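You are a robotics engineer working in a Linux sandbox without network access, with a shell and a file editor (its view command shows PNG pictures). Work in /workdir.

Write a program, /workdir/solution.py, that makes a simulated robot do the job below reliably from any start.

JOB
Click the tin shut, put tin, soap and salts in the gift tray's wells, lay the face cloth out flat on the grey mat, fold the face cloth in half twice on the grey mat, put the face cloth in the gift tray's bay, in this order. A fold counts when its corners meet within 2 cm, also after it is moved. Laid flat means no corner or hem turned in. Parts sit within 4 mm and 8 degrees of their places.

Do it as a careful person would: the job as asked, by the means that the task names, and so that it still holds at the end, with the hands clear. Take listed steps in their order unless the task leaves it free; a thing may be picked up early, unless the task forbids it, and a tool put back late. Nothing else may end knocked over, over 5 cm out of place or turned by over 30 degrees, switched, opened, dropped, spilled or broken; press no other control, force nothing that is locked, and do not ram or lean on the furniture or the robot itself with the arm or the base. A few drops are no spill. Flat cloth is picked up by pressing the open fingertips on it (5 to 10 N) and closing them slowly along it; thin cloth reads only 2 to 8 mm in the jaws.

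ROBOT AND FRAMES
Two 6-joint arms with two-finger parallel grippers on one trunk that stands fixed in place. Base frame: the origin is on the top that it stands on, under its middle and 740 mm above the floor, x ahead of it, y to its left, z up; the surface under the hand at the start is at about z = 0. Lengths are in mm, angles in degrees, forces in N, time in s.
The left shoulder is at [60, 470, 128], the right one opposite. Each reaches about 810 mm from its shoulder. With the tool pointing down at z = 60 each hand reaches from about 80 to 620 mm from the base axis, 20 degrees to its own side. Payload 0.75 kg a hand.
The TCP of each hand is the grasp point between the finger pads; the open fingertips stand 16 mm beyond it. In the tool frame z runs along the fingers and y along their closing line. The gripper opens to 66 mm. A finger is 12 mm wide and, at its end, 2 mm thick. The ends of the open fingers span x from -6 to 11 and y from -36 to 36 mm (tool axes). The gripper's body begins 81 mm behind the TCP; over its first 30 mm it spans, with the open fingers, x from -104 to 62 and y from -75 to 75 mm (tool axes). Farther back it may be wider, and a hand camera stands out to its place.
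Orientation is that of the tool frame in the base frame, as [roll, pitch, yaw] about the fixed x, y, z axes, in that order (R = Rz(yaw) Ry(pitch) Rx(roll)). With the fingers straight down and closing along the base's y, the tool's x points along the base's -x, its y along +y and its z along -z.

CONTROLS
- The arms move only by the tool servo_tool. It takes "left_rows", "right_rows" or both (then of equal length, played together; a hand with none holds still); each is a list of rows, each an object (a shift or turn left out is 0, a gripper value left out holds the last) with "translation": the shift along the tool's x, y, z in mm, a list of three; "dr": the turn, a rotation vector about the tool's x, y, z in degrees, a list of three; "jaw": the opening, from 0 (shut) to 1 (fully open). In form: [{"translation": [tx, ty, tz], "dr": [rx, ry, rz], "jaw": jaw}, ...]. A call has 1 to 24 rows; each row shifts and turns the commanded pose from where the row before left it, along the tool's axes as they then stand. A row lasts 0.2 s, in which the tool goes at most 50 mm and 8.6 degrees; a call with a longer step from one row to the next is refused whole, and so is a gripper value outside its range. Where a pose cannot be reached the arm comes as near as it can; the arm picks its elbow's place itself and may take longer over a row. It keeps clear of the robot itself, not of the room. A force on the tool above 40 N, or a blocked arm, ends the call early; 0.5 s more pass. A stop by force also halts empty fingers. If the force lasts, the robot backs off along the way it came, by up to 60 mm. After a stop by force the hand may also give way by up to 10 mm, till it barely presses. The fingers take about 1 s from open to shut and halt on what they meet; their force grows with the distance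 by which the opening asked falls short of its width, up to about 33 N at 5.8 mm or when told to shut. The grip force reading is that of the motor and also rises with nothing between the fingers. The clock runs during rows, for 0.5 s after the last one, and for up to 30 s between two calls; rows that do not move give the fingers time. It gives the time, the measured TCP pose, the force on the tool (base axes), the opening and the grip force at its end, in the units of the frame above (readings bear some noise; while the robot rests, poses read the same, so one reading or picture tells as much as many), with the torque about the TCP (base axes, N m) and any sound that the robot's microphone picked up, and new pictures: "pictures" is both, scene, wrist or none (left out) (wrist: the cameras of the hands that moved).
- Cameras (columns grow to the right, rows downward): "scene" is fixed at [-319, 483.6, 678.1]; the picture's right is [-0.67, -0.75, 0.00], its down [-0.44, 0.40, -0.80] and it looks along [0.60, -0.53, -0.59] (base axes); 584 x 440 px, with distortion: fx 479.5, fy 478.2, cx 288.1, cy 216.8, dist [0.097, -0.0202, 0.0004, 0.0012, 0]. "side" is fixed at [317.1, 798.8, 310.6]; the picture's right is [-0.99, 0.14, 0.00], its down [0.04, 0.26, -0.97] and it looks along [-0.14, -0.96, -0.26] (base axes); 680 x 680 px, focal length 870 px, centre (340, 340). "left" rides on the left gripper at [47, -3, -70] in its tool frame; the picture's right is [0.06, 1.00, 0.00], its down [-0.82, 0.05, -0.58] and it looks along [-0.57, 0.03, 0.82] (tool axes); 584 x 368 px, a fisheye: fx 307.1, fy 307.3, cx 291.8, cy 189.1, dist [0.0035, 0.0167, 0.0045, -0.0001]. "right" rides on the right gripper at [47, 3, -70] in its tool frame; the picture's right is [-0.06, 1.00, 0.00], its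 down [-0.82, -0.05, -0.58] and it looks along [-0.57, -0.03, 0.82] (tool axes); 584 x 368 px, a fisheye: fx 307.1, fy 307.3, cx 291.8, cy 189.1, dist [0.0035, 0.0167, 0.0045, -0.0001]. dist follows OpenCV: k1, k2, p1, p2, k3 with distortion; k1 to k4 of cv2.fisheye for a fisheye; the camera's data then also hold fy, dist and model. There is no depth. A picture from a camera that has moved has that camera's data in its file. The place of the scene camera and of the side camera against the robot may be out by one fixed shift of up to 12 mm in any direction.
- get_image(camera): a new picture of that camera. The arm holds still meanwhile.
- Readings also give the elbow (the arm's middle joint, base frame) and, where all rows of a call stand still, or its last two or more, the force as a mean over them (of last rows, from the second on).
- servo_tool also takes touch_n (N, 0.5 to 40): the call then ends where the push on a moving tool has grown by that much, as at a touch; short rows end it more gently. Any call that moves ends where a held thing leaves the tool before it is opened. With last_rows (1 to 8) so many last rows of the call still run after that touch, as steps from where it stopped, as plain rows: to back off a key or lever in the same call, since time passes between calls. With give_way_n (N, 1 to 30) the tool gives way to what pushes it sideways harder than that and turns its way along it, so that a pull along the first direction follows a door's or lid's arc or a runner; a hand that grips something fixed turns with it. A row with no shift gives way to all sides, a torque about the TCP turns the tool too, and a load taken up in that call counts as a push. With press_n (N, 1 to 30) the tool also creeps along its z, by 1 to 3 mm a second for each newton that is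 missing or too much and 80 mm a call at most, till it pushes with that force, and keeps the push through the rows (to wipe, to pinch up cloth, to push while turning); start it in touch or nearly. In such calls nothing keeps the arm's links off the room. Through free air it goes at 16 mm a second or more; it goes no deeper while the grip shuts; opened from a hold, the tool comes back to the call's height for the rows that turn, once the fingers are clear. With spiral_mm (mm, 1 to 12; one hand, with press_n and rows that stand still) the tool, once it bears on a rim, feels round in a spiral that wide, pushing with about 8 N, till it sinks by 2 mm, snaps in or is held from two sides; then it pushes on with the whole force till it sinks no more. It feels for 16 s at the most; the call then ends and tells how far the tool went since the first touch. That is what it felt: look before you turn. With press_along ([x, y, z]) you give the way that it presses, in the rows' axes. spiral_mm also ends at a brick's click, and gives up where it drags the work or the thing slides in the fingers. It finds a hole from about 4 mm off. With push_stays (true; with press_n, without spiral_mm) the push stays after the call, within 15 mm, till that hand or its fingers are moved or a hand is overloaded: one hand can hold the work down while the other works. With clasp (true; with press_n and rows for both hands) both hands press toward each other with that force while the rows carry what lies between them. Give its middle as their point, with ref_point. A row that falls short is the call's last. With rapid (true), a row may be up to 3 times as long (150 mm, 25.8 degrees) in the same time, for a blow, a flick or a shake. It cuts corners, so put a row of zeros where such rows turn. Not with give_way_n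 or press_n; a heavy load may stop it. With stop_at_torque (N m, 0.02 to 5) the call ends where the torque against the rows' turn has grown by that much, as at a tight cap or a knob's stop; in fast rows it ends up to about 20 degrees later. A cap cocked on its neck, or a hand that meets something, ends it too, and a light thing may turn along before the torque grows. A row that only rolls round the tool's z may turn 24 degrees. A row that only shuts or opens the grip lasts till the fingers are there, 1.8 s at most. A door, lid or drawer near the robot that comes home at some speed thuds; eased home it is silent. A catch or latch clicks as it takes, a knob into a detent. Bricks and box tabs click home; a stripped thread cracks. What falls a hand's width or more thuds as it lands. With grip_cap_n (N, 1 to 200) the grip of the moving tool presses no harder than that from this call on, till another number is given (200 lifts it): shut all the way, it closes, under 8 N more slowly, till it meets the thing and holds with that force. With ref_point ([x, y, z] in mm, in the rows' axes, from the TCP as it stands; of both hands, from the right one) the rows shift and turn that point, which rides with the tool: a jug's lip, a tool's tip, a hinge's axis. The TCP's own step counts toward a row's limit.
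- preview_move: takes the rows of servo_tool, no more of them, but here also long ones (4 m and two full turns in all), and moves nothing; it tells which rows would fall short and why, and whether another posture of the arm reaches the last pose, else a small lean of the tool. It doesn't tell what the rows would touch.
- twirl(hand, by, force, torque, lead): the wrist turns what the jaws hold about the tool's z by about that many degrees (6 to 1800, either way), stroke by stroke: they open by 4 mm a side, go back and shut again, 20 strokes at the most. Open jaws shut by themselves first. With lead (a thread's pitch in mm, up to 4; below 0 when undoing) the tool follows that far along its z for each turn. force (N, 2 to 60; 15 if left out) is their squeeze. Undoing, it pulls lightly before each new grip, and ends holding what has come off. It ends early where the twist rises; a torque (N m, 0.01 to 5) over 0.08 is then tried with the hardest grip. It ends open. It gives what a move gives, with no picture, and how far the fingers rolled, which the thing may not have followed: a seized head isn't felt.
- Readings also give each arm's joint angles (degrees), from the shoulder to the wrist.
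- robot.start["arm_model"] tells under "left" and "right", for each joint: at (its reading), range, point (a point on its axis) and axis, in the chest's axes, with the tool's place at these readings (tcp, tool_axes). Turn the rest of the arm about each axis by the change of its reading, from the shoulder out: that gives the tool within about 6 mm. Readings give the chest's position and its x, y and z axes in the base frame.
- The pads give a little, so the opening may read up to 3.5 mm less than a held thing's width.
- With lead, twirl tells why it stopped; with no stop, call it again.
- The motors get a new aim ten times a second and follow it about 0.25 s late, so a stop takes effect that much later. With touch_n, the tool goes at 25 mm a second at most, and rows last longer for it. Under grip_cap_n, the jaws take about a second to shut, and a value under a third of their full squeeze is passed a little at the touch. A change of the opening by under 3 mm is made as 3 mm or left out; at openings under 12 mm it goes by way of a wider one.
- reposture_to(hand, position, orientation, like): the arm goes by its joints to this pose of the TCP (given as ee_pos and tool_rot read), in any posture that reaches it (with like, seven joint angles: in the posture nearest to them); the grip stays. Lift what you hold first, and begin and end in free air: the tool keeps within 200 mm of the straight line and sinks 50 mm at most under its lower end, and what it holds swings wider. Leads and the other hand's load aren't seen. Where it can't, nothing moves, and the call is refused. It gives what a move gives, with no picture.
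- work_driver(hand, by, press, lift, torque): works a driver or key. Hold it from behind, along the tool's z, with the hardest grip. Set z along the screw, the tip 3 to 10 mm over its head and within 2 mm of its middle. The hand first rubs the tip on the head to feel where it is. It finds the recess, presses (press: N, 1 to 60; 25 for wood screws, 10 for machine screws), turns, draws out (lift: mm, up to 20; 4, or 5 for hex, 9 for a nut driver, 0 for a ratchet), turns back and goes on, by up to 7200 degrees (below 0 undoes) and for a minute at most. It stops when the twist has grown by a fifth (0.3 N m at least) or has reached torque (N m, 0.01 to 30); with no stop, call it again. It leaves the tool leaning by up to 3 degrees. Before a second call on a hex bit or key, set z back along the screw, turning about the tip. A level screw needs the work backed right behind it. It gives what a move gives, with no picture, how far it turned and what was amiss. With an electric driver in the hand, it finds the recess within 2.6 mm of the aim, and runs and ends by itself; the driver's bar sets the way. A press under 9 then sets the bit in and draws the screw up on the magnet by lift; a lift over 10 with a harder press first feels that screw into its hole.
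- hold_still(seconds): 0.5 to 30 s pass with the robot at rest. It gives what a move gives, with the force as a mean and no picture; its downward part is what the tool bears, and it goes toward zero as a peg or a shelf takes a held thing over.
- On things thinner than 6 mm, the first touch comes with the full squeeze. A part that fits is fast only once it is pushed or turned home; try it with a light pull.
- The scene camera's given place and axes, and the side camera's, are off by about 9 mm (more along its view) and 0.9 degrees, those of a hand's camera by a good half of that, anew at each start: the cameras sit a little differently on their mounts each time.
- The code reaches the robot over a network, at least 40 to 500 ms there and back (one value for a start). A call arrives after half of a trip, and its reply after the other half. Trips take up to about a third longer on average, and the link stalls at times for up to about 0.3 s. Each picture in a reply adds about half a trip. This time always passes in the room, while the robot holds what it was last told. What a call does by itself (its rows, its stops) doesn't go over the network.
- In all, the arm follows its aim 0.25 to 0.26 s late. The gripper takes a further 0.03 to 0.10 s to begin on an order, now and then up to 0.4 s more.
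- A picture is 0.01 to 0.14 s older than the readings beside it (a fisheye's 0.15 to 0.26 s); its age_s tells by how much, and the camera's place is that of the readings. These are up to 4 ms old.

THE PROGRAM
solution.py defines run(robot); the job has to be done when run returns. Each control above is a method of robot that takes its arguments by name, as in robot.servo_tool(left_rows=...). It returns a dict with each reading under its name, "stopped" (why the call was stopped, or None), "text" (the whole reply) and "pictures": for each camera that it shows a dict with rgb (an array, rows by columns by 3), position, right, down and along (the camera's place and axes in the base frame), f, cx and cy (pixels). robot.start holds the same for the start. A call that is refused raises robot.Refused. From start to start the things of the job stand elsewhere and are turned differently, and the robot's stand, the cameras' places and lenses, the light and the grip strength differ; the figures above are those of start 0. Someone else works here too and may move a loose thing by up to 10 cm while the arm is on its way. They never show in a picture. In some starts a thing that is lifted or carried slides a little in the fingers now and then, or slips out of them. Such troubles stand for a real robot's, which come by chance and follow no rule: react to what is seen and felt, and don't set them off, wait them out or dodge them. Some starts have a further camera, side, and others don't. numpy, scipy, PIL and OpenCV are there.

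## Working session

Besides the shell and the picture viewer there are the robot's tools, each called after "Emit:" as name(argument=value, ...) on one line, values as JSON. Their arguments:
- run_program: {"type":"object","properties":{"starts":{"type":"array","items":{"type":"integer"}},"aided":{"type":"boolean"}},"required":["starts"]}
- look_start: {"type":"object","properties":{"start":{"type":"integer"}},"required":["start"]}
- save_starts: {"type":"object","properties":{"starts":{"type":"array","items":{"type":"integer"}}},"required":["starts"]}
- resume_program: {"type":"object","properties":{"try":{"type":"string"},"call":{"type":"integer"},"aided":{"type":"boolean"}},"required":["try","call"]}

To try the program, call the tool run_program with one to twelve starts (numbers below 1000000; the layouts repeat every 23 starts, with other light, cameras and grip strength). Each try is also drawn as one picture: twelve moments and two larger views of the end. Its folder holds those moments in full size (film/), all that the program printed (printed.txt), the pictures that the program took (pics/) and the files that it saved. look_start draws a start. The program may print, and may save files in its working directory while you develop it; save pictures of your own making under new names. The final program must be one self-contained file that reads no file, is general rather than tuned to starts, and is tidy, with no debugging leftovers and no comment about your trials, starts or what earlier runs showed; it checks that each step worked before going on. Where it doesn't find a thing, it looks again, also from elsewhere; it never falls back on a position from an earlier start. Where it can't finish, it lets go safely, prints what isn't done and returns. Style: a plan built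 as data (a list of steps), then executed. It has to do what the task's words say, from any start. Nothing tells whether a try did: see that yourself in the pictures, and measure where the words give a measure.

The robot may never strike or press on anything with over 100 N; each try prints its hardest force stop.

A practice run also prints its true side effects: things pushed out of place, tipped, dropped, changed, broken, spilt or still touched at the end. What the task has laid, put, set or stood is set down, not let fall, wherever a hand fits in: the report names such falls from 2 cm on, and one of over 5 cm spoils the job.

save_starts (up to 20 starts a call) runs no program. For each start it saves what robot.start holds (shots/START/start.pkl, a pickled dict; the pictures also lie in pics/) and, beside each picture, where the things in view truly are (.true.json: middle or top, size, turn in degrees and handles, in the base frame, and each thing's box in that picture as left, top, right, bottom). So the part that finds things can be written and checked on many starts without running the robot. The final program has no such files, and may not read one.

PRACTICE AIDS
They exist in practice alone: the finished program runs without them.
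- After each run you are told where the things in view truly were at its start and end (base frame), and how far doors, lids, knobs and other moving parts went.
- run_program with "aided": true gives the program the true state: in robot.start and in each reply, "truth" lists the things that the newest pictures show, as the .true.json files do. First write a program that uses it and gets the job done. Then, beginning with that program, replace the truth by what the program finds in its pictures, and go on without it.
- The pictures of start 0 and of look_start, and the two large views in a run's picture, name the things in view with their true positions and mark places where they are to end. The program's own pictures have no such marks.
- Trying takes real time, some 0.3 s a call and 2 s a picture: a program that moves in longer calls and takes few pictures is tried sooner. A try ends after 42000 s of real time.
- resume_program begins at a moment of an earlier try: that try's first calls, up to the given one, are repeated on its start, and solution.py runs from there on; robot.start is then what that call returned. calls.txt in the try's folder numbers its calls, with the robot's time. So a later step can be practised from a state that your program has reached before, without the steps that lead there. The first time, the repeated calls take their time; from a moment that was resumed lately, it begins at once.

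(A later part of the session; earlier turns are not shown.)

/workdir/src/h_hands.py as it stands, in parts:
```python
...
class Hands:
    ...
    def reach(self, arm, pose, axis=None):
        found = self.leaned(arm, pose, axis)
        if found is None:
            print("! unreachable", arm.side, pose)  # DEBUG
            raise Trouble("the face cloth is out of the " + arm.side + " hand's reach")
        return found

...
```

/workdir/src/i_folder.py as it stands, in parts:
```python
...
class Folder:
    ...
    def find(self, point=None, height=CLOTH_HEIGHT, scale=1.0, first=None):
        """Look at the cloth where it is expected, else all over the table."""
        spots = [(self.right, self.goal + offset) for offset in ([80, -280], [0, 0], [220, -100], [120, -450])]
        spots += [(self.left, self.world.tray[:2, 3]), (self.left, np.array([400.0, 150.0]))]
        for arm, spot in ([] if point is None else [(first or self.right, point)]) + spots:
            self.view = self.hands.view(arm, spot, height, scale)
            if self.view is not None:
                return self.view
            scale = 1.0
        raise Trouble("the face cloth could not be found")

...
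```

Emit:
run_program(starts=[427,428,429,430,431,432,433,434,435,436,437,438], aided=true)

```text
start 427: the program ran to its end; ended at 2009 s after 724 calls; force stops 0; side effects: face cloth is still touched; picture: runs/078_start427/film.png
truly, at the start (base frame, mm): scrub tin middle [195.0, 181.0, 23.0], turned 40.0 degrees; soap bar middle [330.0, 170.0, 20.0], turned 32.0 degrees; bath salt tube middle [271.0, 246.0, 37.0], turned 40.0 degrees; tin lid middle [258.0, 107.0, 12.0], turned 40.0 degrees; face cloth middle [306.0, -482.0, 23.0], its own corners [[293.0, -555.0, 7.0], [358.0, -481.0, 3.0], [296.0, -343.0, 3.0], [228.0, -554.0, 4.0]], 32% lying open; grey mat top [185.0, -210.0, 0.0], turned 90.0 degrees; gift tray's bay top [267.0, 171.0, 6.0], turned 40.0 degrees; gift tray middle [241.0, 203.0, 12.0], turned 40.0 degrees
truly, at the end (base frame, mm): scrub tin middle [121.0, 243.0, 29.0], turned 34.0 degrees; soap bar middle [179.0, 289.0, 28.0], turned 40.0 degrees; bath salt tube middle [232.0, 333.0, 37.0], turned 39.0 degrees; tin lid middle [121.0, 243.0, 44.0], turned 39.0 degrees; face cloth middle [188.0, -123.0, 10.0], its own corners [[40.0, -28.0, 6.0], [274.0, 8.0, 3.0], [268.0, -162.0, 8.0], [265.0, -157.0, 3.0]], 50% lying open; grey mat top [185.0, -210.0, 0.0], turned 90.0 degrees; gift tray's bay top [267.0, 171.0, 6.0], turned 40.0 degrees; gift tray middle [241.0, 203.0, 12.0], turned 40.0 degrees; cotton bud pot middle [675.0, -480.0, 48.0], turned -75.0 degrees
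wall 2991 s |

start 428: the program ran to its end; ended at 1132 s after 376 calls; force stops 0; side effects: none; picture: runs/078_start428/film.png
truly, at the start (base frame, mm): scrub tin middle [348.0, 163.0, 23.0], turned 146.0 degrees; soap bar middle [319.0, 296.0, 20.0], turned 138.0 degrees; bath salt tube middle [264.0, 217.0, 37.0], turned 146.0 degrees; tin lid middle [400.0, 245.0, 12.0], turned 146.0 degrees; face cloth middle [315.0, -392.0, 22.0], its own corners [[303.0, -464.0, 8.0], [368.0, -389.0, 3.0], [295.0, -252.0, 3.0], [242.0, -471.0, 4.0]], 33% lying open; grey mat top [185.0, -110.0, 0.0], turned 90.0 degrees; gift tray's bay top [336.0, 235.0, 6.0], turned 146.0 degrees; gift tray middle [313.0, 201.0, 12.0], turned 146.0 degrees
truly, at the end (base frame, mm): scrub tin middle [311.0, 112.0, 29.0], turned 146.0 degrees; soap bar middle [249.0, 150.0, 28.0], turned 147.0 degrees; bath salt tube middle [191.0, 190.0, 37.0], turned 146.0 degrees; tin lid middle [311.0, 112.0, 44.0], turned 149.0 degrees; face cloth middle [348.0, -74.0, 13.0], its own corners [[276.0, -61.0, 20.0], [326.0, 13.0, 17.0], [322.0, 32.0, 13.0], [315.0, 30.0, 5.0]], 33% lying open; grey mat top [185.0, -110.0, 0.0], turned 90.0 degrees; gift tray's bay top [335.0, 271.0, 6.0], turned 147.0 degrees; gift tray middle [312.0, 237.0, 12.0], turned 147.0 degrees; cotton bud pot middle [675.0, -380.0, 48.0], turned -75.0 degrees; jar candle middle [665.0, -500.0, 45.0], turned -100.0 degrees
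wall 1848 s |

start 429: the program ran to its end; ended at 12 s after 3 calls; force stops 0; side effects: none; picture: runs/078_start429/film.png
truly, at the start (base frame, mm): scrub tin middle [225.0, 52.0, 23.0], turned 45.0 degrees; soap bar middle [361.0, 55.0, 20.0], turned 37.0 degrees; bath salt tube middle [295.0, 124.0, 37.0], turned 45.0 degrees; tin lid middle [295.0, -15.0, 12.0], turned 45.0 degrees; face cloth middle [323.0, -411.0, 21.0], its own corners [[309.0, -487.0, 7.0], [379.0, -418.0, 3.0], [335.0, -269.0, 3.0], [246.0, -479.0, 4.0]], 34% lying open; grey mat top [185.0, -110.0, 0.0], turned 90.0 degrees; gift tray's bay top [298.0, 50.0, 6.0], turned 45.0 degrees; gift tray middle [269.0, 79.0, 12.0], turned 45.0 degrees; cotton bud pot middle [675.0, -380.0, 48.0], turned -75.0 degrees; jar candle middle [665.0, -500.0, 45.0], turned -100.0 degrees
truly, at the end (base frame, mm): scrub tin middle [225.0, 52.0, 23.0], turned 45.0 degrees; soap bar middle [361.0, 55.0, 20.0], turned 37.0 degrees; bath salt tube middle [295.0, 124.0, 37.0], turned 45.0 degrees; tin lid middle [295.0, -15.0, 12.0], turned 45.0 degrees; face cloth middle [323.0, -411.0, 21.0], its own corners [[309.0, -487.0, 7.0], [379.0, -418.0, 3.0], [335.0, -269.0, 3.0], [246.0, -479.0, 4.0]], 34% lying open; grey mat top [185.0, -110.0, 0.0], turned 90.0 degrees; gift tray's bay top [298.0, 50.0, 6.0], turned 45.0 degrees; gift tray middle [269.0, 79.0, 12.0], turned 45.0 degrees; cotton bud pot middle [675.0, -380.0, 48.0], turned -75.0 degrees
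wall 20 s |

start 430: the program ran to its end; ended at 1513 s after 542 calls; force stops 0; side effects: none; picture: runs/078_start430/film.png
truly, at the start (base frame, mm): scrub tin middle [281.0, 268.0, 23.0], turned -102.0 degrees; soap bar middle [169.0, 190.0, 20.0], turned -110.0 degrees; bath salt tube middle [263.0, 169.0, 37.0], turned -102.0 degrees; tin lid middle [185.0, 285.0, 12.0], turned -102.0 degrees; face cloth middle [328.0, -442.0, 23.0], its own corners [[316.0, -513.0, 3.0], [379.0, -440.0, 3.0], [316.0, -302.0, 3.0], [243.0, -512.0, 4.0]], 32% lying open; grey mat top [185.0, -110.0, 0.0], turned 90.0 degrees; gift tray's bay top [219.0, 229.0, 6.0], turned -102.0 degrees; gift tray middle [259.0, 221.0, 12.0], turned -102.0 degrees
truly, at the end (base frame, mm): scrub tin middle [376.0, 265.0, 29.0], turned -105.0 degrees; soap bar middle [362.0, 194.0, 28.0], turned -101.0 degrees; bath salt tube middle [347.0, 125.0, 37.0], turned -101.0 degrees; tin lid middle [376.0, 265.0, 44.0], turned -102.0 degrees; face cloth middle [361.0, 7.0, 11.0], its own corners [[445.0, -143.0, 11.0], [275.0, 14.0, 15.0], [244.0, 23.0, 12.0], [243.0, 20.0, 5.0]], 36% lying open; grey mat top [185.0, -110.0, 0.0], turned 90.0 degrees; gift tray's bay top [219.0, 229.0, 6.0], turned -102.0 degrees; gift tray middle [259.0, 221.0, 12.0], turned -102.0 degrees; cotton bud pot middle [675.0, -380.0, 48.0], turned -75.0 degrees
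wall 2709 s |

start 431: the program ran to its end; ended at 1736 s after 624 calls; force stops 0; side effects: none; picture: runs/078_start431/film.png
truly, at the start (base frame, mm): scrub tin middle [308.0, 34.0, 23.0], turned 135.0 degrees; soap bar middle [306.0, 170.0, 20.0], turned 127.0 degrees; bath salt tube middle [236.0, 104.0, 37.0], turned 135.0 degrees; tin lid middle [375.0, 104.0, 12.0], turned 135.0 degrees; face cloth middle [287.0, -554.0, 23.0], its own corners [[284.0, -629.0, 5.0], [332.0, -543.0, 3.0], [251.0, -418.0, 3.0], [218.0, -635.0, 4.0]], 31% lying open; grey mat top [185.0, -210.0, 0.0], turned 90.0 degrees; gift tray's bay top [310.0, 107.0, 6.0], turned 135.0 degrees; gift tray middle [281.0, 78.0, 12.0], turned 135.0 degrees; cotton bud pot middle [675.0, -480.0, 48.0], turned -75.0 degrees; jar candle middle [665.0, -600.0, 45.0], turned -100.0 degrees
truly, at the end (base frame, mm): scrub tin middle [253.0, 65.0, 29.0], turned 134.0 degrees; soap bar middle [200.0, 117.0, 28.0], turned 135.0 degrees; bath salt tube middle [150.0, 164.0, 37.0], turned 136.0 degrees; tin lid middle [253.0, 65.0, 44.0], turned 136.0 degrees; face cloth middle [429.0, 24.0, 13.0], its own corners [[380.0, 128.0, 3.0], [522.0, -9.0, 18.0], [539.0, -3.0, 13.0], [540.0, 8.0, 5.0]], 31% lying open; grey mat top [185.0, -210.0, 0.0], turned 90.0 degrees; gift tray's bay top [308.0, 216.0, 6.0], turned 135.0 degrees; gift tray middle [279.0, 187.0, 12.0], turned 135.0 degrees
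wall 2629 s |

start 432: the program ran to its end; ended at 2568 s after 809 calls; force stops 0; side effects: none; picture: runs/078_start432/film.png
truly, at the start (base frame, mm): scrub tin middle [299.0, 141.0, 23.0], turned 91.0 degrees; soap bar middle [391.0, 241.0, 20.0], turned 83.0 degrees; bath salt tube middle [295.0, 241.0, 37.0], turned 91.0 degrees; tin lid middle [396.0, 145.0, 12.0], turned 91.0 degrees; face cloth middle [273.0, -495.0, 21.0], its own corners [[247.0, -567.0, 7.0], [328.0, -507.0, 3.0], [301.0, -355.0, 3.0], [182.0, -551.0, 6.0]], 34% lying open; grey mat top [185.0, -160.0, 0.0], turned 90.0 degrees; gift tray's bay top [351.0, 192.0, 6.0], turned 91.0 degrees; gift tray middle [310.0, 191.0, 12.0], turned 91.0 degrees; cotton bud pot middle [675.0, -430.0, 48.0], turned -75.0 degrees
truly, at the end (base frame, mm): scrub tin middle [205.0, 120.0, 29.0], turned 88.0 degrees; soap bar middle [202.0, 196.0, 28.0], turned 92.0 degrees; bath salt tube middle [202.0, 265.0, 37.0], turned 91.0 degrees; tin lid middle [205.0, 120.0, 44.0], turned 92.0 degrees; face cloth middle [310.0, -509.0, 10.0], its own corners [[226.0, -374.0, 5.0], [396.0, -483.0, 17.0], [422.0, -505.0, 16.0], [419.0, -498.0, 13.0]], 38% lying open; grey mat top [185.0, -160.0, 0.0], turned 90.0 degrees; gift tray's bay top [351.0, 192.0, 6.0], turned 91.0 degrees; gift tray middle [310.0, 191.0, 12.0], turned 91.0 degrees; cotton bud pot middle [675.0, -430.0, 48.0], turned -75.0 degrees
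wall 3930 s |

start 433: the program ran to its end; ended at 956 s after 337 calls; force stops 0; side effects: none; picture: runs/078_start433/film.png
truly, at the start (base frame, mm): scrub tin middle [145.0, 180.0, 23.0], turned 111.0 degrees; soap bar middle [197.0, 306.0, 20.0], turned 103.0 degrees; bath salt tube middle [107.0, 272.0, 37.0], turned 111.0 degrees; tin lid middle [235.0, 217.0, 12.0], turned 111.0 degrees; face cloth middle [306.0, -510.0, 22.0], its own corners [[281.0, -579.0, 7.0], [360.0, -519.0, 3.0], [319.0, -368.0, 3.0], [214.0, -569.0, 4.0]], 33% lying open; grey mat top [135.0, -160.0, 0.0], turned 90.0 degrees; gift tray's bay top [176.0, 246.0, 6.0], turned 111.0 degrees; gift tray middle [138.0, 231.0, 12.0], turned 111.0 degrees; cotton bud pot middle [625.0, -430.0, 48.0], turned -75.0 degrees
truly, at the end (base frame, mm): scrub tin middle [65.0, 129.0, 29.0], turned 107.0 degrees; soap bar middle [37.0, 199.0, 28.0], turned 111.0 degrees; bath salt tube middle [12.0, 263.0, 37.0], turned 110.0 degrees; tin lid middle [65.0, 129.0, 44.0], turned 111.0 degrees; face cloth middle [178.0, 236.0, 19.0], its own corners [[119.0, 281.0, 32.0], [98.0, 278.0, 27.0], [89.0, 289.0, 21.0], [93.0, 277.0, 10.0]], 26% lying open; grey mat top [135.0, -160.0, 0.0], turned 90.0 degrees; gift tray's bay top [176.0, 246.0, 6.0], turned 111.0 degrees; gift tray middle [138.0, 231.0, 12.0], turned 111.0 degrees; cotton bud pot middle [625.0, -430.0, 48.0], turned -75.0 degrees
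wall 2064 s |

start 434: the program ran to its end; ended at 2739 s after 905 calls; force stops 1, the hardest at 58 N; side effects: face cloth on the floor; picture: runs/078_start434/film.png
truly, at the start (base frame, mm): scrub tin middle [237.0, 86.0, 23.0], turned 91.0 degrees; soap bar middle [329.0, 185.0, 20.0], turned 83.0 degrees; bath salt tube middle [233.0, 186.0, 37.0], turned 91.0 degrees; tin lid middle [334.0, 89.0, 12.0], turned 91.0 degrees; face cloth middle [276.0, -354.0, 21.0], its own corners [[263.0, -429.0, 5.0], [332.0, -355.0, 3.0], [277.0, -213.0, 3.0], [189.0, -424.0, 4.0]], 34% lying open; grey mat top [185.0, -60.0, 0.0], turned 90.0 degrees; gift tray's bay top [289.0, 137.0, 6.0], turned 91.0 degrees; gift tray middle [248.0, 136.0, 12.0], turned 91.0 degrees; cotton bud pot middle [675.0, -330.0, 48.0], turned -75.0 degrees; jar candle middle [665.0, -450.0, 45.0], turned -100.0 degrees
truly, at the end (base frame, mm): scrub tin middle [138.0, 139.0, 29.0], turned 92.0 degrees; soap bar middle [133.0, 214.0, 28.0], turned 93.0 degrees; bath salt tube middle [130.0, 285.0, 37.0], turned 92.0 degrees; tin lid middle [138.0, 139.0, 44.0], turned 92.0 degrees; face cloth middle [224.0, -567.0, -722.0], its own corners [[279.0, -601.0, -710.0], [324.0, -600.0, -736.0], [109.0, -518.0, -734.0], [329.0, -514.0, -737.0]], 37% lying open; grey mat top [185.0, -60.0, 0.0], turned 90.0 degrees; gift tray's bay top [281.0, 215.0, 6.0], turned 93.0 degrees; gift tray middle [240.0, 213.0, 12.0], turned 93.0 degrees; jar candle middle [665.0, -450.0, 45.0], turned -100.0 degrees
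wall 3881 s |

start 435: the program ran to its end; ended at 1071 s after 388 calls; force stops 0; side effects: none; picture: runs/078_start435/film.png
truly, at the start (base frame, mm): scrub tin middle [278.0, 207.0, 23.0], turned -171.0 degrees; soap bar middle [167.0, 285.0, 20.0], turned -179.0 degrees; bath salt tube middle [180.0, 190.0, 37.0], turned -171.0 degrees; tin lid middle [261.0, 302.0, 12.0], turned -171.0 degrees; face cloth middle [271.0, -425.0, 22.0], its own corners [[253.0, -497.0, 7.0], [325.0, -427.0, 3.0], [278.0, -285.0, 3.0], [186.0, -492.0, 5.0]], 33% lying open; grey mat top [135.0, -160.0, 0.0], turned 90.0 degrees; gift tray's bay top [221.0, 252.0, 6.0], turned -171.0 degrees; gift tray middle [227.0, 211.0, 12.0], turned -171.0 degrees
truly, at the end (base frame, mm): scrub tin middle [310.0, 116.0, 29.0], turned -176.0 degrees; soap bar middle [236.0, 106.0, 28.0], turned -171.0 degrees; bath salt tube middle [168.0, 95.0, 37.0], turned -175.0 degrees; tin lid middle [310.0, 116.0, 44.0], turned -172.0 degrees; face cloth middle [336.0, -77.0, 13.0], its own corners [[241.0, -81.0, 14.0], [306.0, 8.0, 17.0], [321.0, 31.0, 12.0], [309.0, 27.0, 8.0]], 35% lying open; grey mat top [135.0, -160.0, 0.0], turned 90.0 degrees; gift tray's bay top [221.0, 252.0, 6.0], turned -171.0 degrees; gift tray middle [227.0, 211.0, 12.0], turned -171.0 degrees; cotton bud pot middle [625.0, -430.0, 48.0], turned -75.0 degrees
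wall 1876 s |

start 436: the program ran to its end; ended at 2782 s after 919 calls; force stops 0; side effects: none; picture: runs/078_start436/film.png
truly, at the start (base frame, mm): scrub tin middle [305.0, 185.0, 23.0], turned -144.0 degrees; soap bar middle [170.0, 205.0, 20.0], turned -152.0 degrees; bath salt tube middle [225.0, 125.0, 37.0], turned -144.0 degrees; tin lid middle [246.0, 263.0, 12.0], turned -144.0 degrees; face cloth middle [366.0, -539.0, 22.0], its own corners [[317.0, -595.0, 5.0], [410.0, -564.0, 3.0], [430.0, -412.0, 3.0], [266.0, -567.0, 4.0]], 32% lying open; grey mat top [185.0, -210.0, 0.0], turned 90.0 degrees; gift tray's bay top [233.0, 199.0, 6.0], turned -144.0 degrees; gift tray middle [257.0, 166.0, 12.0], turned -144.0 degrees; cotton bud pot middle [675.0, -480.0, 48.0], turned -75.0 degrees
truly, at the end (base frame, mm): scrub tin middle [373.0, 120.0, 29.0], turned -148.0 degrees; soap bar middle [312.0, 76.0, 28.0], turned -144.0 degrees; bath salt tube middle [257.0, 36.0, 37.0], turned -144.0 degrees; tin lid middle [373.0, 120.0, 44.0], turned -142.0 degrees; face cloth middle [133.0, -109.0, 10.0], its own corners [[237.0, -241.0, 17.0], [44.0, -106.0, 14.0], [12.0, -116.0, 12.0], [17.0, -118.0, 5.0]], 39% lying open; grey mat top [185.0, -210.0, 0.0], turned 90.0 degrees; gift tray's bay top [233.0, 199.0, 6.0], turned -144.0 degrees; gift tray middle [257.0, 166.0, 12.0], turned -144.0 degrees; cotton bud pot middle [675.0, -480.0, 48.0], turned -75.0 degrees
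wall 3970 s |

start 437: the program ran to its end; ended at 563 s after 191 calls; force stops 0; side effects: none; picture: runs/078_start437/film.png
truly, at the start (base frame, mm): scrub tin middle [314.0, 137.0, 23.0], turned 147.0 degrees; soap bar middle [282.0, 269.0, 20.0], turned 139.0 degrees; bath salt tube middle [228.0, 189.0, 37.0], turned 147.0 degrees; tin lid middle [364.0, 220.0, 12.0], turned 147.0 degrees; face cloth middle [283.0, -546.0, 22.0], its own corners [[252.0, -615.0, 6.0], [335.0, -558.0, 3.0], [316.0, -409.0, 3.0], [188.0, -594.0, 5.0]], 33% lying open; grey mat top [185.0, -160.0, 0.0], turned 90.0 degrees; gift tray's bay top [300.0, 209.0, 6.0], turned 147.0 degrees; gift tray middle [278.0, 174.0, 12.0], turned 147.0 degrees; cotton bud pot middle [675.0, -430.0, 48.0], turned -75.0 degrees
truly, at the end (base frame, mm): scrub tin middle [277.0, 48.0, 29.0], turned 143.0 degrees; soap bar middle [215.0, 88.0, 28.0], turned 147.0 degrees; bath salt tube middle [156.0, 126.0, 37.0], turned 147.0 degrees; tin lid middle [277.0, 48.0, 44.0], turned 148.0 degrees; face cloth middle [291.0, 198.0, 19.0], its own corners [[287.0, 286.0, 31.0], [285.0, 294.0, 22.0], [294.0, 292.0, 15.0], [284.0, 285.0, 9.0]], 26% lying open; grey mat top [185.0, -160.0, 0.0], turned 90.0 degrees; gift tray's bay top [300.0, 209.0, 6.0], turned 147.0 degrees; gift tray middle [278.0, 174.0, 12.0], turned 147.0 degrees; cotton bud pot middle [675.0, -430.0, 48.0], turned -75.0 degrees
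wall 1056 s |

start 438: the program ran to its end; ended at 1397 s after 455 calls; force stops 0; side effects: none; picture: runs/078_start438/film.png
truly, at the start (base frame, mm): scrub tin middle [242.0, 86.0, 23.0], turned 88.0 degrees; soap bar middle [340.0, 181.0, 20.0], turned 80.0 degrees; bath salt tube middle [244.0, 186.0, 37.0], turned 88.0 degrees; tin lid middle [339.0, 85.0, 12.0], turned 88.0 degrees; face cloth middle [306.0, -437.0, 22.0], its own corners [[272.0, -508.0, 3.0], [355.0, -454.0, 3.0], [352.0, -302.0, 3.0], [208.0, -481.0, 4.0]], 33% lying open; grey mat top [185.0, -110.0, 0.0], turned 90.0 degrees; gift tray's bay top [297.0, 134.0, 6.0], turned 88.0 degrees; gift tray middle [256.0, 136.0, 12.0], turned 88.0 degrees; cotton bud pot middle [675.0, -380.0, 48.0], turned -75.0 degrees; jar candle middle [665.0, -500.0, 45.0], turned -100.0 degrees
truly, at the end (base frame, mm): scrub tin middle [148.0, 73.0, 29.0], turned 83.0 degrees; soap bar middle [150.0, 147.0, 28.0], turned 88.0 degrees; bath salt tube middle [152.0, 216.0, 37.0], turned 88.0 degrees; tin lid middle [148.0, 73.0, 44.0], turned 88.0 degrees; face cloth middle [355.0, -69.0, 14.0], its own corners [[282.0, -40.0, 16.0], [326.0, 15.0, 25.0], [328.0, 20.0, 24.0], [316.0, 21.0, 9.0]], 31% lying open; grey mat top [185.0, -110.0, 0.0], turned 90.0 degrees; gift tray's bay top [297.0, 134.0, 6.0], turned 88.0 degrees; gift tray middle [256.0, 136.0, 12.0], turned 88.0 degrees; cotton bud pot middle [675.0, -380.0, 48.0], turned -75.0 degrees; jar candle middle [665.0, -500.0, 45.0], turned -100.0 degrees
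wall 2064 s |
```

```bash
cd /workdir; cat runs/078_start429/trace.txt | cut -c1-250; for s in 427 428 430 431 432 433 434 435 436 437 438; do echo == $s; grep '^!' runs/078_start$s/trace.txt | grep -E "could|not done|took|wiped" | cut -c1-130 | awk '/took/{ $0=substr($0,1,22)} /wiped/{ $0=substr($0,1,62)} {printf "%s ;", $0} END{print ""}' | sed 's/!  *//g; s/could not//g; s/the face cloth//g; s/\[array([^;]*;/;/g' | cut -c1-700; done
```

```text
! V 6
#1 t1.1 w1 L [289.3  -5.5 170.3] F[0. 0. 1.] g66.1/0 R [ 377.6 -339.9  216.5] F[7. 4. 4.] g66.1/0  left hand out of reach, approached as far as the arm can: row 1 (row 1: the arm is stretched; short by 11.0 mm and 2.0 degrees)
! could not find the gift tray and the grey mat: the gift tray was not found
#2 t7.6 w13 R [ 273.4 -421.6  235. ] F[6. 2. 3.] g66.1/0  
#3 t12.2 w20 L [270.9 425.4 233.4] F[ 5. -2.  1.] g66.1/0  
! not done: find the gift tray and the grey mat; click the tin shut; put the tin in its well; put the soap in its well; put the salts in their well; make room on the mat; lay the face cloth out flat; fold the face cloth in half; fold the face cloth i
== 427
took [4.3, 8.1] [ar ;took [4.1] ;wiped -189,-46,3 -14,-3,19 0,-1,13 -4,-11,5 <0.37 [181  16  ; fold  in half again: the second fold's corners do not meet ; lay  out flat:  would not lie flat ; lay  out flat:  would not open ; lay  out flat:  would not lie flat ; lay  out flat:  would not lie flat ;not done: lay  out flat; fold  in half; fold  in half again; put  in the ;
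== 428
took [4.1, 7.0] [ar ;took [4.5] ;wiped -104,-9,19 -18,13,17 -1,2,13 -5,-5,5 <4:104 al[-72  1 ; fold  in half again: the second fold's corners do not meet ; lay  out flat:  would not open ; lay  out flat:  would not open ; lay  out flat:  would not open ; lay  out flat:  would not open ;not done: lay  out flat; fold  in half; fold  in half again; put  in the ;
== 430
took [6.8, 9.5] [ar ;took [3.8] ; fold  in half again:  slipped from the fingers ; fold  in half again:  was not caught ;took [3.2] ; fold  in half again:  slipped from the fingers ; lay  out flat:  would not lie flat ; lay  out flat:  would not lie flat ;not done: lay  out flat; fold  in half; fold  in half again; put  in the ;
== 431
took [4.2, 7.8] [ar ;took [4.2] ;wiped -212,-31,4 -4,25,18 4,6,16 -3,-6,5 <0.38 [216  20  18 ; fold  in half again: the second fold's corners do not meet ; lay  out flat:  would not lie flat ; lay  out flat:  would not lie flat ; lay  out flat:  would not open ; lay  out flat:  would not open ;not done: lay  out flat; fold  in half; fold  in half again; put  in the ;
== 432
took [4.3, 7.3] [ar ;took [3.2] ;wiped -211,-32,3 -21,4,21 1,5,16 -4,-6,8 <0.38 [194  23  14 ; fold  in half again: the second fold's corners do not meet ; lay  out flat:  would not lie flat ; lay  out flat:  would not lie flat ; lay  out flat:  would not lie flat ; lay  out flat:  would not lie flat ;not done: lay  out flat; fold  in half; fold  in half again; put  in the ;
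== 433
 lay  out flat:  would not lie flat ;took [4.0, 8.1] [ar ;took [4.0] ;wiped -21,18,26 -11,2,18 1,-1,10 -9,-9,5 <4:30 al[-11  -1   ;took 10.8 [12. -5.  ;
== 434
took [4.0, 7.4] [ar ;took [6.7] ; fold  in half again:  slipped from the fingers ; lay  out flat:  would not lie flat ; lay  out flat:  would not lie flat ; lay  out flat:  would not lie flat ; lay  out flat:   be found ;not done: lay  out flat; fold  in half; fold  in half again; put  in the ;
== 435
took [4.1, 8.2] [ar ;took [3.7] ; fold  in half again:  slipped from the fingers ; lay  out flat:  would not open ; lay  out flat:  would not open ; lay  out flat:  would not open ; lay  out flat:  would not open ;not done: lay  out flat; fold  in half; fold  in half again; put  in the ;
== 436
took [4.3, 8.6] [ar ;took [2.7] ; fold  in half again:  slipped from the fingers ; lay  out flat:  would not lie flat ; lay  out flat:  would not lie flat ; lay  out flat:  would not lie flat ; lay  out flat:  would not lie flat ;not done: lay  out flat; fold  in half; fold  in half again; put  in the ;
== 437
took [4.0, 8.3] [ar ;took [3.8] ;wiped -13,9,24 -5,-2,17 1,3,10 -5,-6,6 <4:17 al[-8  1  7  0 ;took 11.4 [ 10. -10 ;
== 438
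took [8.4, 8.6] [ar ;took [3.4] ; fold  in half again:  slipped from the fingers ; lay  out flat:  would not open ; lay  out flat:  would not open ; lay  out flat:  would not open ; lay  out flat:  would not open ;not done: lay  out flat; fold  in half; fold  in half again; put  in the ;
```

```bash
cd /workdir && cat src/d_world.py
```

```text
# ---------------------------------------------------------------- looking and calibrating

HAND_POINTS = np.array([[x, y, z] for x, y, z in (
    (3, -36, 12), (3, 36, 12), (3, -50, -45), (3, 50, -45), (25, -75, -85), (25, 75, -85), (-25, -75, -85),
    (-25, 75, -85), (62, 0, -85), (-104, -25, -95), (-104, 25, -95), (-104, 0, -140), (0, 0, -140), (0, 0, -200))])


def room_for_hand(pose, bases):
    """How far a hand at this pose stays from the mast and the arms' bases."""
    points = carry(tool_frame(pose), HAND_POINTS)
    mast = norm(points[:, :2] + np.outer(np.maximum(points[:, 2] - 80, 0), [0.3, 0]))
    room = (mast - np.interp(points[:, 2], [60, 75, 95, 110], [50, 35, 35, 24])).min()
    for base in bases:
        room = min(room, (norm(points[:, :2] - base) - np.where(points[:, 2] < 25, 112, 78)).min())
    return room


def room_between(first, second):
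    """How far two hands at these poses stay from each other."""
    way = unit(first[:2] - second[:2])
    near, far = (carry(tool_frame(pose), HAND_POINTS)[:, :2] @ way for pose in (second, first))
    return far.min() - near.max()


class Sighting:
    """A shape seen by a hand's camera, with the arm's readings at that moment."""

    def __init__(self, arm, thing, fit, play):
        self.arm, self.thing, self.local = arm, thing, fit.local
        self.joints, self.read = arm.joints, arm.read
        spread = 0.36 * np.linalg.inv(fit.information + np.diag([1e-3] * 3 + [1e-2] * 3))
        spread += np.diag(np.repeat(play, 3) ** 2)
        self.whiten = np.linalg.cholesky(np.linalg.inv(spread)).T


class World:
    """Where tray and mat are, and the arms' calibration against them."""

    def __init__(self, rig):
        self.rig = rig
        self.arms = (rig.left, rig.right)
        self.places = {}
        self.sightings = []

    @property
    def tray(self):
        return self.places[TRAY]

    @property
    def mat(self):
        return self.places[MAT]

    def can_stand(self, arm, pose, room=15):
        return room_for_hand(pose, [other.base for other in self.arms]) > room and arm.reaches(pose)

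    def headroom(self, pose):
        """How far the hand's body stays above the tray and the filled wells."""
        points = carry(inverse(self.tray) @ tool_frame(pose), HAND_POINTS[2:])
        tops = np.where(outside_box(points, (0, 0), TRAY_SIZE) < 12, TRAY_TOP, 0.0)
        tops[outside_box(points, (0, TIN_WELL[1]), (186, 60)) < 18] = 68
        return (points[:, 2] - tops).min()

    def rest_pose(self, arm):
        """Out of the other arm's way, high over the table."""
        point = arm.base + [210, -0.1 * arm.base[1]]
        return stance(point, 220, arm.outward(point))

    def park(self, arm, **options):
        rest = self.rest_pose(arm)
        if norm(arm.goal[:3] - rest[:3]) > 5 and not self.travel(arm, rest, **options):
            free = stance(arm.goal[:2] + [60, 0], arm.goal[2] + 80, arm.goal[3])
            if not (self.rig.go(arm, free, speed=80) and self.travel(arm, rest, **options)):
                raise Trouble("the " + arm.side + " arm is held up")

    def within_reach(self, arm, pose):
        """The pose, drawn at its height toward the arm's rest as far as it must be."""
        way = (self.rest_pose(arm) - pose) * [1, 1, 0, 1, 1, 1]
        return next((pose + way * share for share in np.arange(0, 1, 0.04) if arm.reaches(pose + way * share)), pose)

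    def travel(self, arm, pose, height=110, speed=220, **options):
        """Go to a pose by way of a safe height."""
        path = []
        if norm(pose[:2] - arm.goal[:2]) > 30:
            first, last = (shifted(end, up=max(height - end[2], 0)) for end in (arm.goal, pose))
            count = math.ceil(max(norm((last - first)[:3]) / 88, norm((last - first)[3:]) / 21))
            shares = np.linspace(0, 1, count + 1)[int(arm.goal[2] >= height):count + int(pose[2] < height)]
            path = [self.within_reach(arm, first + (last - first) * share) for share in shares]
        return self.rig.go(arm, *path, pose, speed=speed, **options)

    def vantage(self, arm, target, distance, twist, tilt, aim):
        """A pose near the wished one whose camera sees `target` at the angle `aim` from the fingers' line."""
        wishes = sorted(((abs(more) / 30 + abs(lean) / 8 + (1 - near) * 14, more, lean, near)
                         for more in range(-150, 151, 30) for lean in (-16, -8, 0, 8, 16, 32, 48)
                         for near in (1.0, 0.9, 0.8)))
        for _, more, lean, near in wishes:
            yaw = arm.outward(target) + twist + more
            pose = stance((0, 0), 0, yaw, heading(yaw) * (tilt + lean))
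            tool = tool_frame(pose)
            sight = tool[:3, :3] @ turn([0, -aim, 0])[:, 2]
            pose[:3] += raised(target, 0) - sight * distance * near - carry(tool, arm.mount[:3, 3])
            if pose[2] > 100 and abs(tilt + lean) < 40 and self.can_stand(arm, pose, 40):
                return pose
        return None

    def camera(self, arm):
        """The arm's newest picture, placed by the calibration."""
        if arm.side not in self.rig.reply["pictures"]:
            self.rig.stay([arm], 2, pictures="wrist")
        camera = Camera(self.rig.reply["pictures"][arm.side])
        camera.place = arm.true_tool() @ arm.mount
        return camera

    def look(self, arm, target, distance, twist, tilt, aim=30):
        """A picture of the target by that arm's camera, or None if it cannot get there."""
        pose = self.vantage(arm, target, distance, twist, tilt, aim)
        if pose is None:
            return None
        other = self.arms[arm is self.arms[0]]
        if norm(other.goal[:2] - pose[:2]) < 330:
            self.park(other)
        self.travel(arm, pose, rest=2, jaw=FULL_GAP, pictures="wrist")
        return self.camera(arm)

    def clear_for(self, thing, camera):
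        """The pixels in which nothing known hides the thing's edges."""
        clear = clear_mask(camera.rgb) & ~ndimage.binary_dilation(cloth_mask(camera.rgb), iterations=4)
        if thing is MAT and TRAY in self.places:
            clear &= ~box_mask(camera, self.tray, TRAY_SIZE, TRAY_TOP, 15)
        return clear

    def level(self, place):
        return flat_frame(place[0, 3], place[1, 3], bearing(place[:, 0]))

    def discover(self, arm, thing, spots, part):
        """Search the table for a thing, from one spot after another."""
        for spot, twist in spots:
            for enough in (part, 0.7 * part):
                camera = self.look(arm, spot, 430, twist, -28)
                if camera is None:
                    break
                fit = thing.find(camera, self.clear_for(thing, camera))
                if thing.trusts(fit, enough):
                    self.places[thing] = self.level(camera.place @ fit.local)
                    self.note(arm, thing, fit)
                    return True
                if not thing.trusts(fit, 0.2):
                    break
                spot = (camera.place @ fit.local)[:2, 3]
        return False

    def note(self, arm, thing, fit):
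        self.sightings.append(Sighting(arm, thing, fit, (0.1, 0.05) if thing is None else (0.7, 0.15)))
        self.adjust()

    def sight(self, arm, thing, camera):
        """Add the picture's view of a thing that is already known to the calibration."""
        clear = self.clear_for(thing, camera)
        fit = max((thing.fit(camera, self.places[thing], reach, clear) for reach in (8, 24)),
                  key=lambda fit: fit.agreed)
        if thing.trusts(fit, 0.25) and norm((camera.place @ fit.local - self.places[thing])[:3, 3]) < 45:
            self.note(arm, thing, fit)
            return True
        return False

    def follow_tray(self, camera, hidden=False, search=False):
        """Update the tray's place from a picture; False if the picture does not bear it out."""
        clear = clear_mask(camera.rgb) & ~ndimage.binary_dilation(cloth_mask(camera.rgb) | hidden, iterations=4)
        fits = [TRAY.fit(camera, self.tray, reach, clear, True) for reach in (8, 24)]
        if search and max(fit.share for fit in fits) < 0.5:
            fits += [TRAY.fit(camera, place, 12, clear, True) for place in TRAY.search(camera, clear)]
        for fit in sorted(fits, key=lambda fit: -fit.agreed * fit.share):
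            place = self.level(camera.place @ fit.local)
            moved = norm((place - self.tray)[:2, 3])
            share, agreed = (0.2, 14) if moved < 2 else (0.28, 20) if moved < 8 else (0.5, 70)
            print("   tray", fit.agreed, "%.2f" % fit.share, (inverse(self.tray) @ place)[:2, 3])  # DEBUG
            if fit.share > share and fit.agreed > agreed:
                self.places[TRAY] = place
                return True
        return False

    def sight_fingers(self, arm, camera):
        """Tie the camera to the fingertips that it sees."""
        fit = finger_edges(arm.gap).fit(camera, camera.place @ inverse(arm.mount), 8, np.ones(camera.rgb.shape[:2]))
        if fit.share > 0.8:
            self.note(arm, None, fit)

    def adjust(self):
        """Fit joint offsets, camera mounts and the things' places to all sightings."""
        things = list(self.places)
        priors = np.tile([1.0, 0.7, 0.7, 2.5, 2.5, 2.5, 5, 5, 5, 0.5, 0.5, 0.5], 2)

        def unpack(values):
            arms = {arm: (part[:6], arm.given_mount @ nudge(part[6:]))
                    for arm, part in zip(self.arms, values[:24].reshape(2, 12))}
            places = {thing: self.places[thing] @ flat_frame(*part)
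                      for thing, part in zip(things, values[24:].reshape(-1, 3))}
            return arms, places

        def misses(values):
            arms, places = unpack(values)
            rows = [values[:24] / priors]
            for seen in self.sightings:
                offsets, mount = arms[seen.arm]
                expected = inverse(mount)
                if seen.thing is not None:
                    expected = expected @ inverse(seen.arm.correction(seen.joints, offsets) @ seen.read)
                    expected = expected @ places[seen.thing]
                miss = expected @ inverse(seen.local)
                rows.append(seen.whiten @ np.r_[miss[:3, 3], turn_of(miss[:3, :3])])
            return np.concatenate(rows)

        mounts = [inverse(arm.given_mount) @ arm.mount for arm in self.arms]
        values = [np.r_[arm.offsets, mount[:3, 3], turn_of(mount[:3, :3])] for arm, mount in zip(self.arms, mounts)]
        solved = least_squares(misses, np.concatenate(values + [np.zeros(3 * len(things))]),
                               loss="soft_l1", f_scale=2.0, max_nfev=12, ftol=1e-3)
        arms, self.places = unpack(solved.x)
        for arm, (offsets, mount) in arms.items():
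            before = arm.pose()
            arm.offsets, arm.mount = offsets, mount
            arm.goal = arm.goal + arm.pose() - before
        print("   adjust", len(self.sightings), "chi %.2f" % np.abs(solved.fun).mean(), np.abs(solved.fun).max().round(1), solved.x[:24], self.tray[:2, 3])  # DEBUG

    def survey(self):
        """Find tray and mat, and calibrate each arm on several views of them."""
        left, right = self.arms
        self.rig.move({arm: [self.rest_pose(arm)] for arm in self.arms}, speed=220, jaw=FULL_GAP)
        if not self.discover(left, TRAY, [((260, 170), 90), ((260, 20), 150), ((200, 280), -150), ((400, 170), 150),
                                          ((150, 120), 150)], 0.45):
            raise Trouble("the gift tray was not found")
        for distance, twist, tilt in ((350, 150, -25), (260, 60, -5), (240, -30, 0), (330, -130, -15)):
            camera = self.look(left, self.tray[:2, 3], distance, twist, tilt)
            if camera is not None and self.sight(left, TRAY, camera) and tilt >= -5:
                camera.place = left.true_tool() @ left.mount
                self.sight_fingers(left, camera)
        if not self.discover(right, MAT, [((190, -170), -150), ((190, -170), 150), ((300, -250), -150),
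                                          ((250, -50), -150), ((250, -350), 150)], 0.5):
            raise Trouble("the grey mat was not found")
        between = (self.tray[:2, 3] + self.mat[:2, 3]) / 2
        for arm, target, distance, twist, tilt in (
                (right, self.mat[:2, 3], 370, -60, -20), (right, between, 350, 0, 10),
                (right, self.mat[:2, 3], 400, 60, -20), (right, self.mat[:2, 3], 310, 150, -5),
                (left, between, 380, -150, -35), (left, self.mat[:2, 3], 370, 0, 12)):
            camera = self.look(arm, target, distance, twist, tilt)
            for thing in (MAT, TRAY) if camera is not None else ():
                self.sight(arm, thing, camera)
                camera.place = arm.true_tool() @ arm.mount
            if camera is not None and arm is right and tilt >= -5:
                self.sight_fingers(arm, camera)
```

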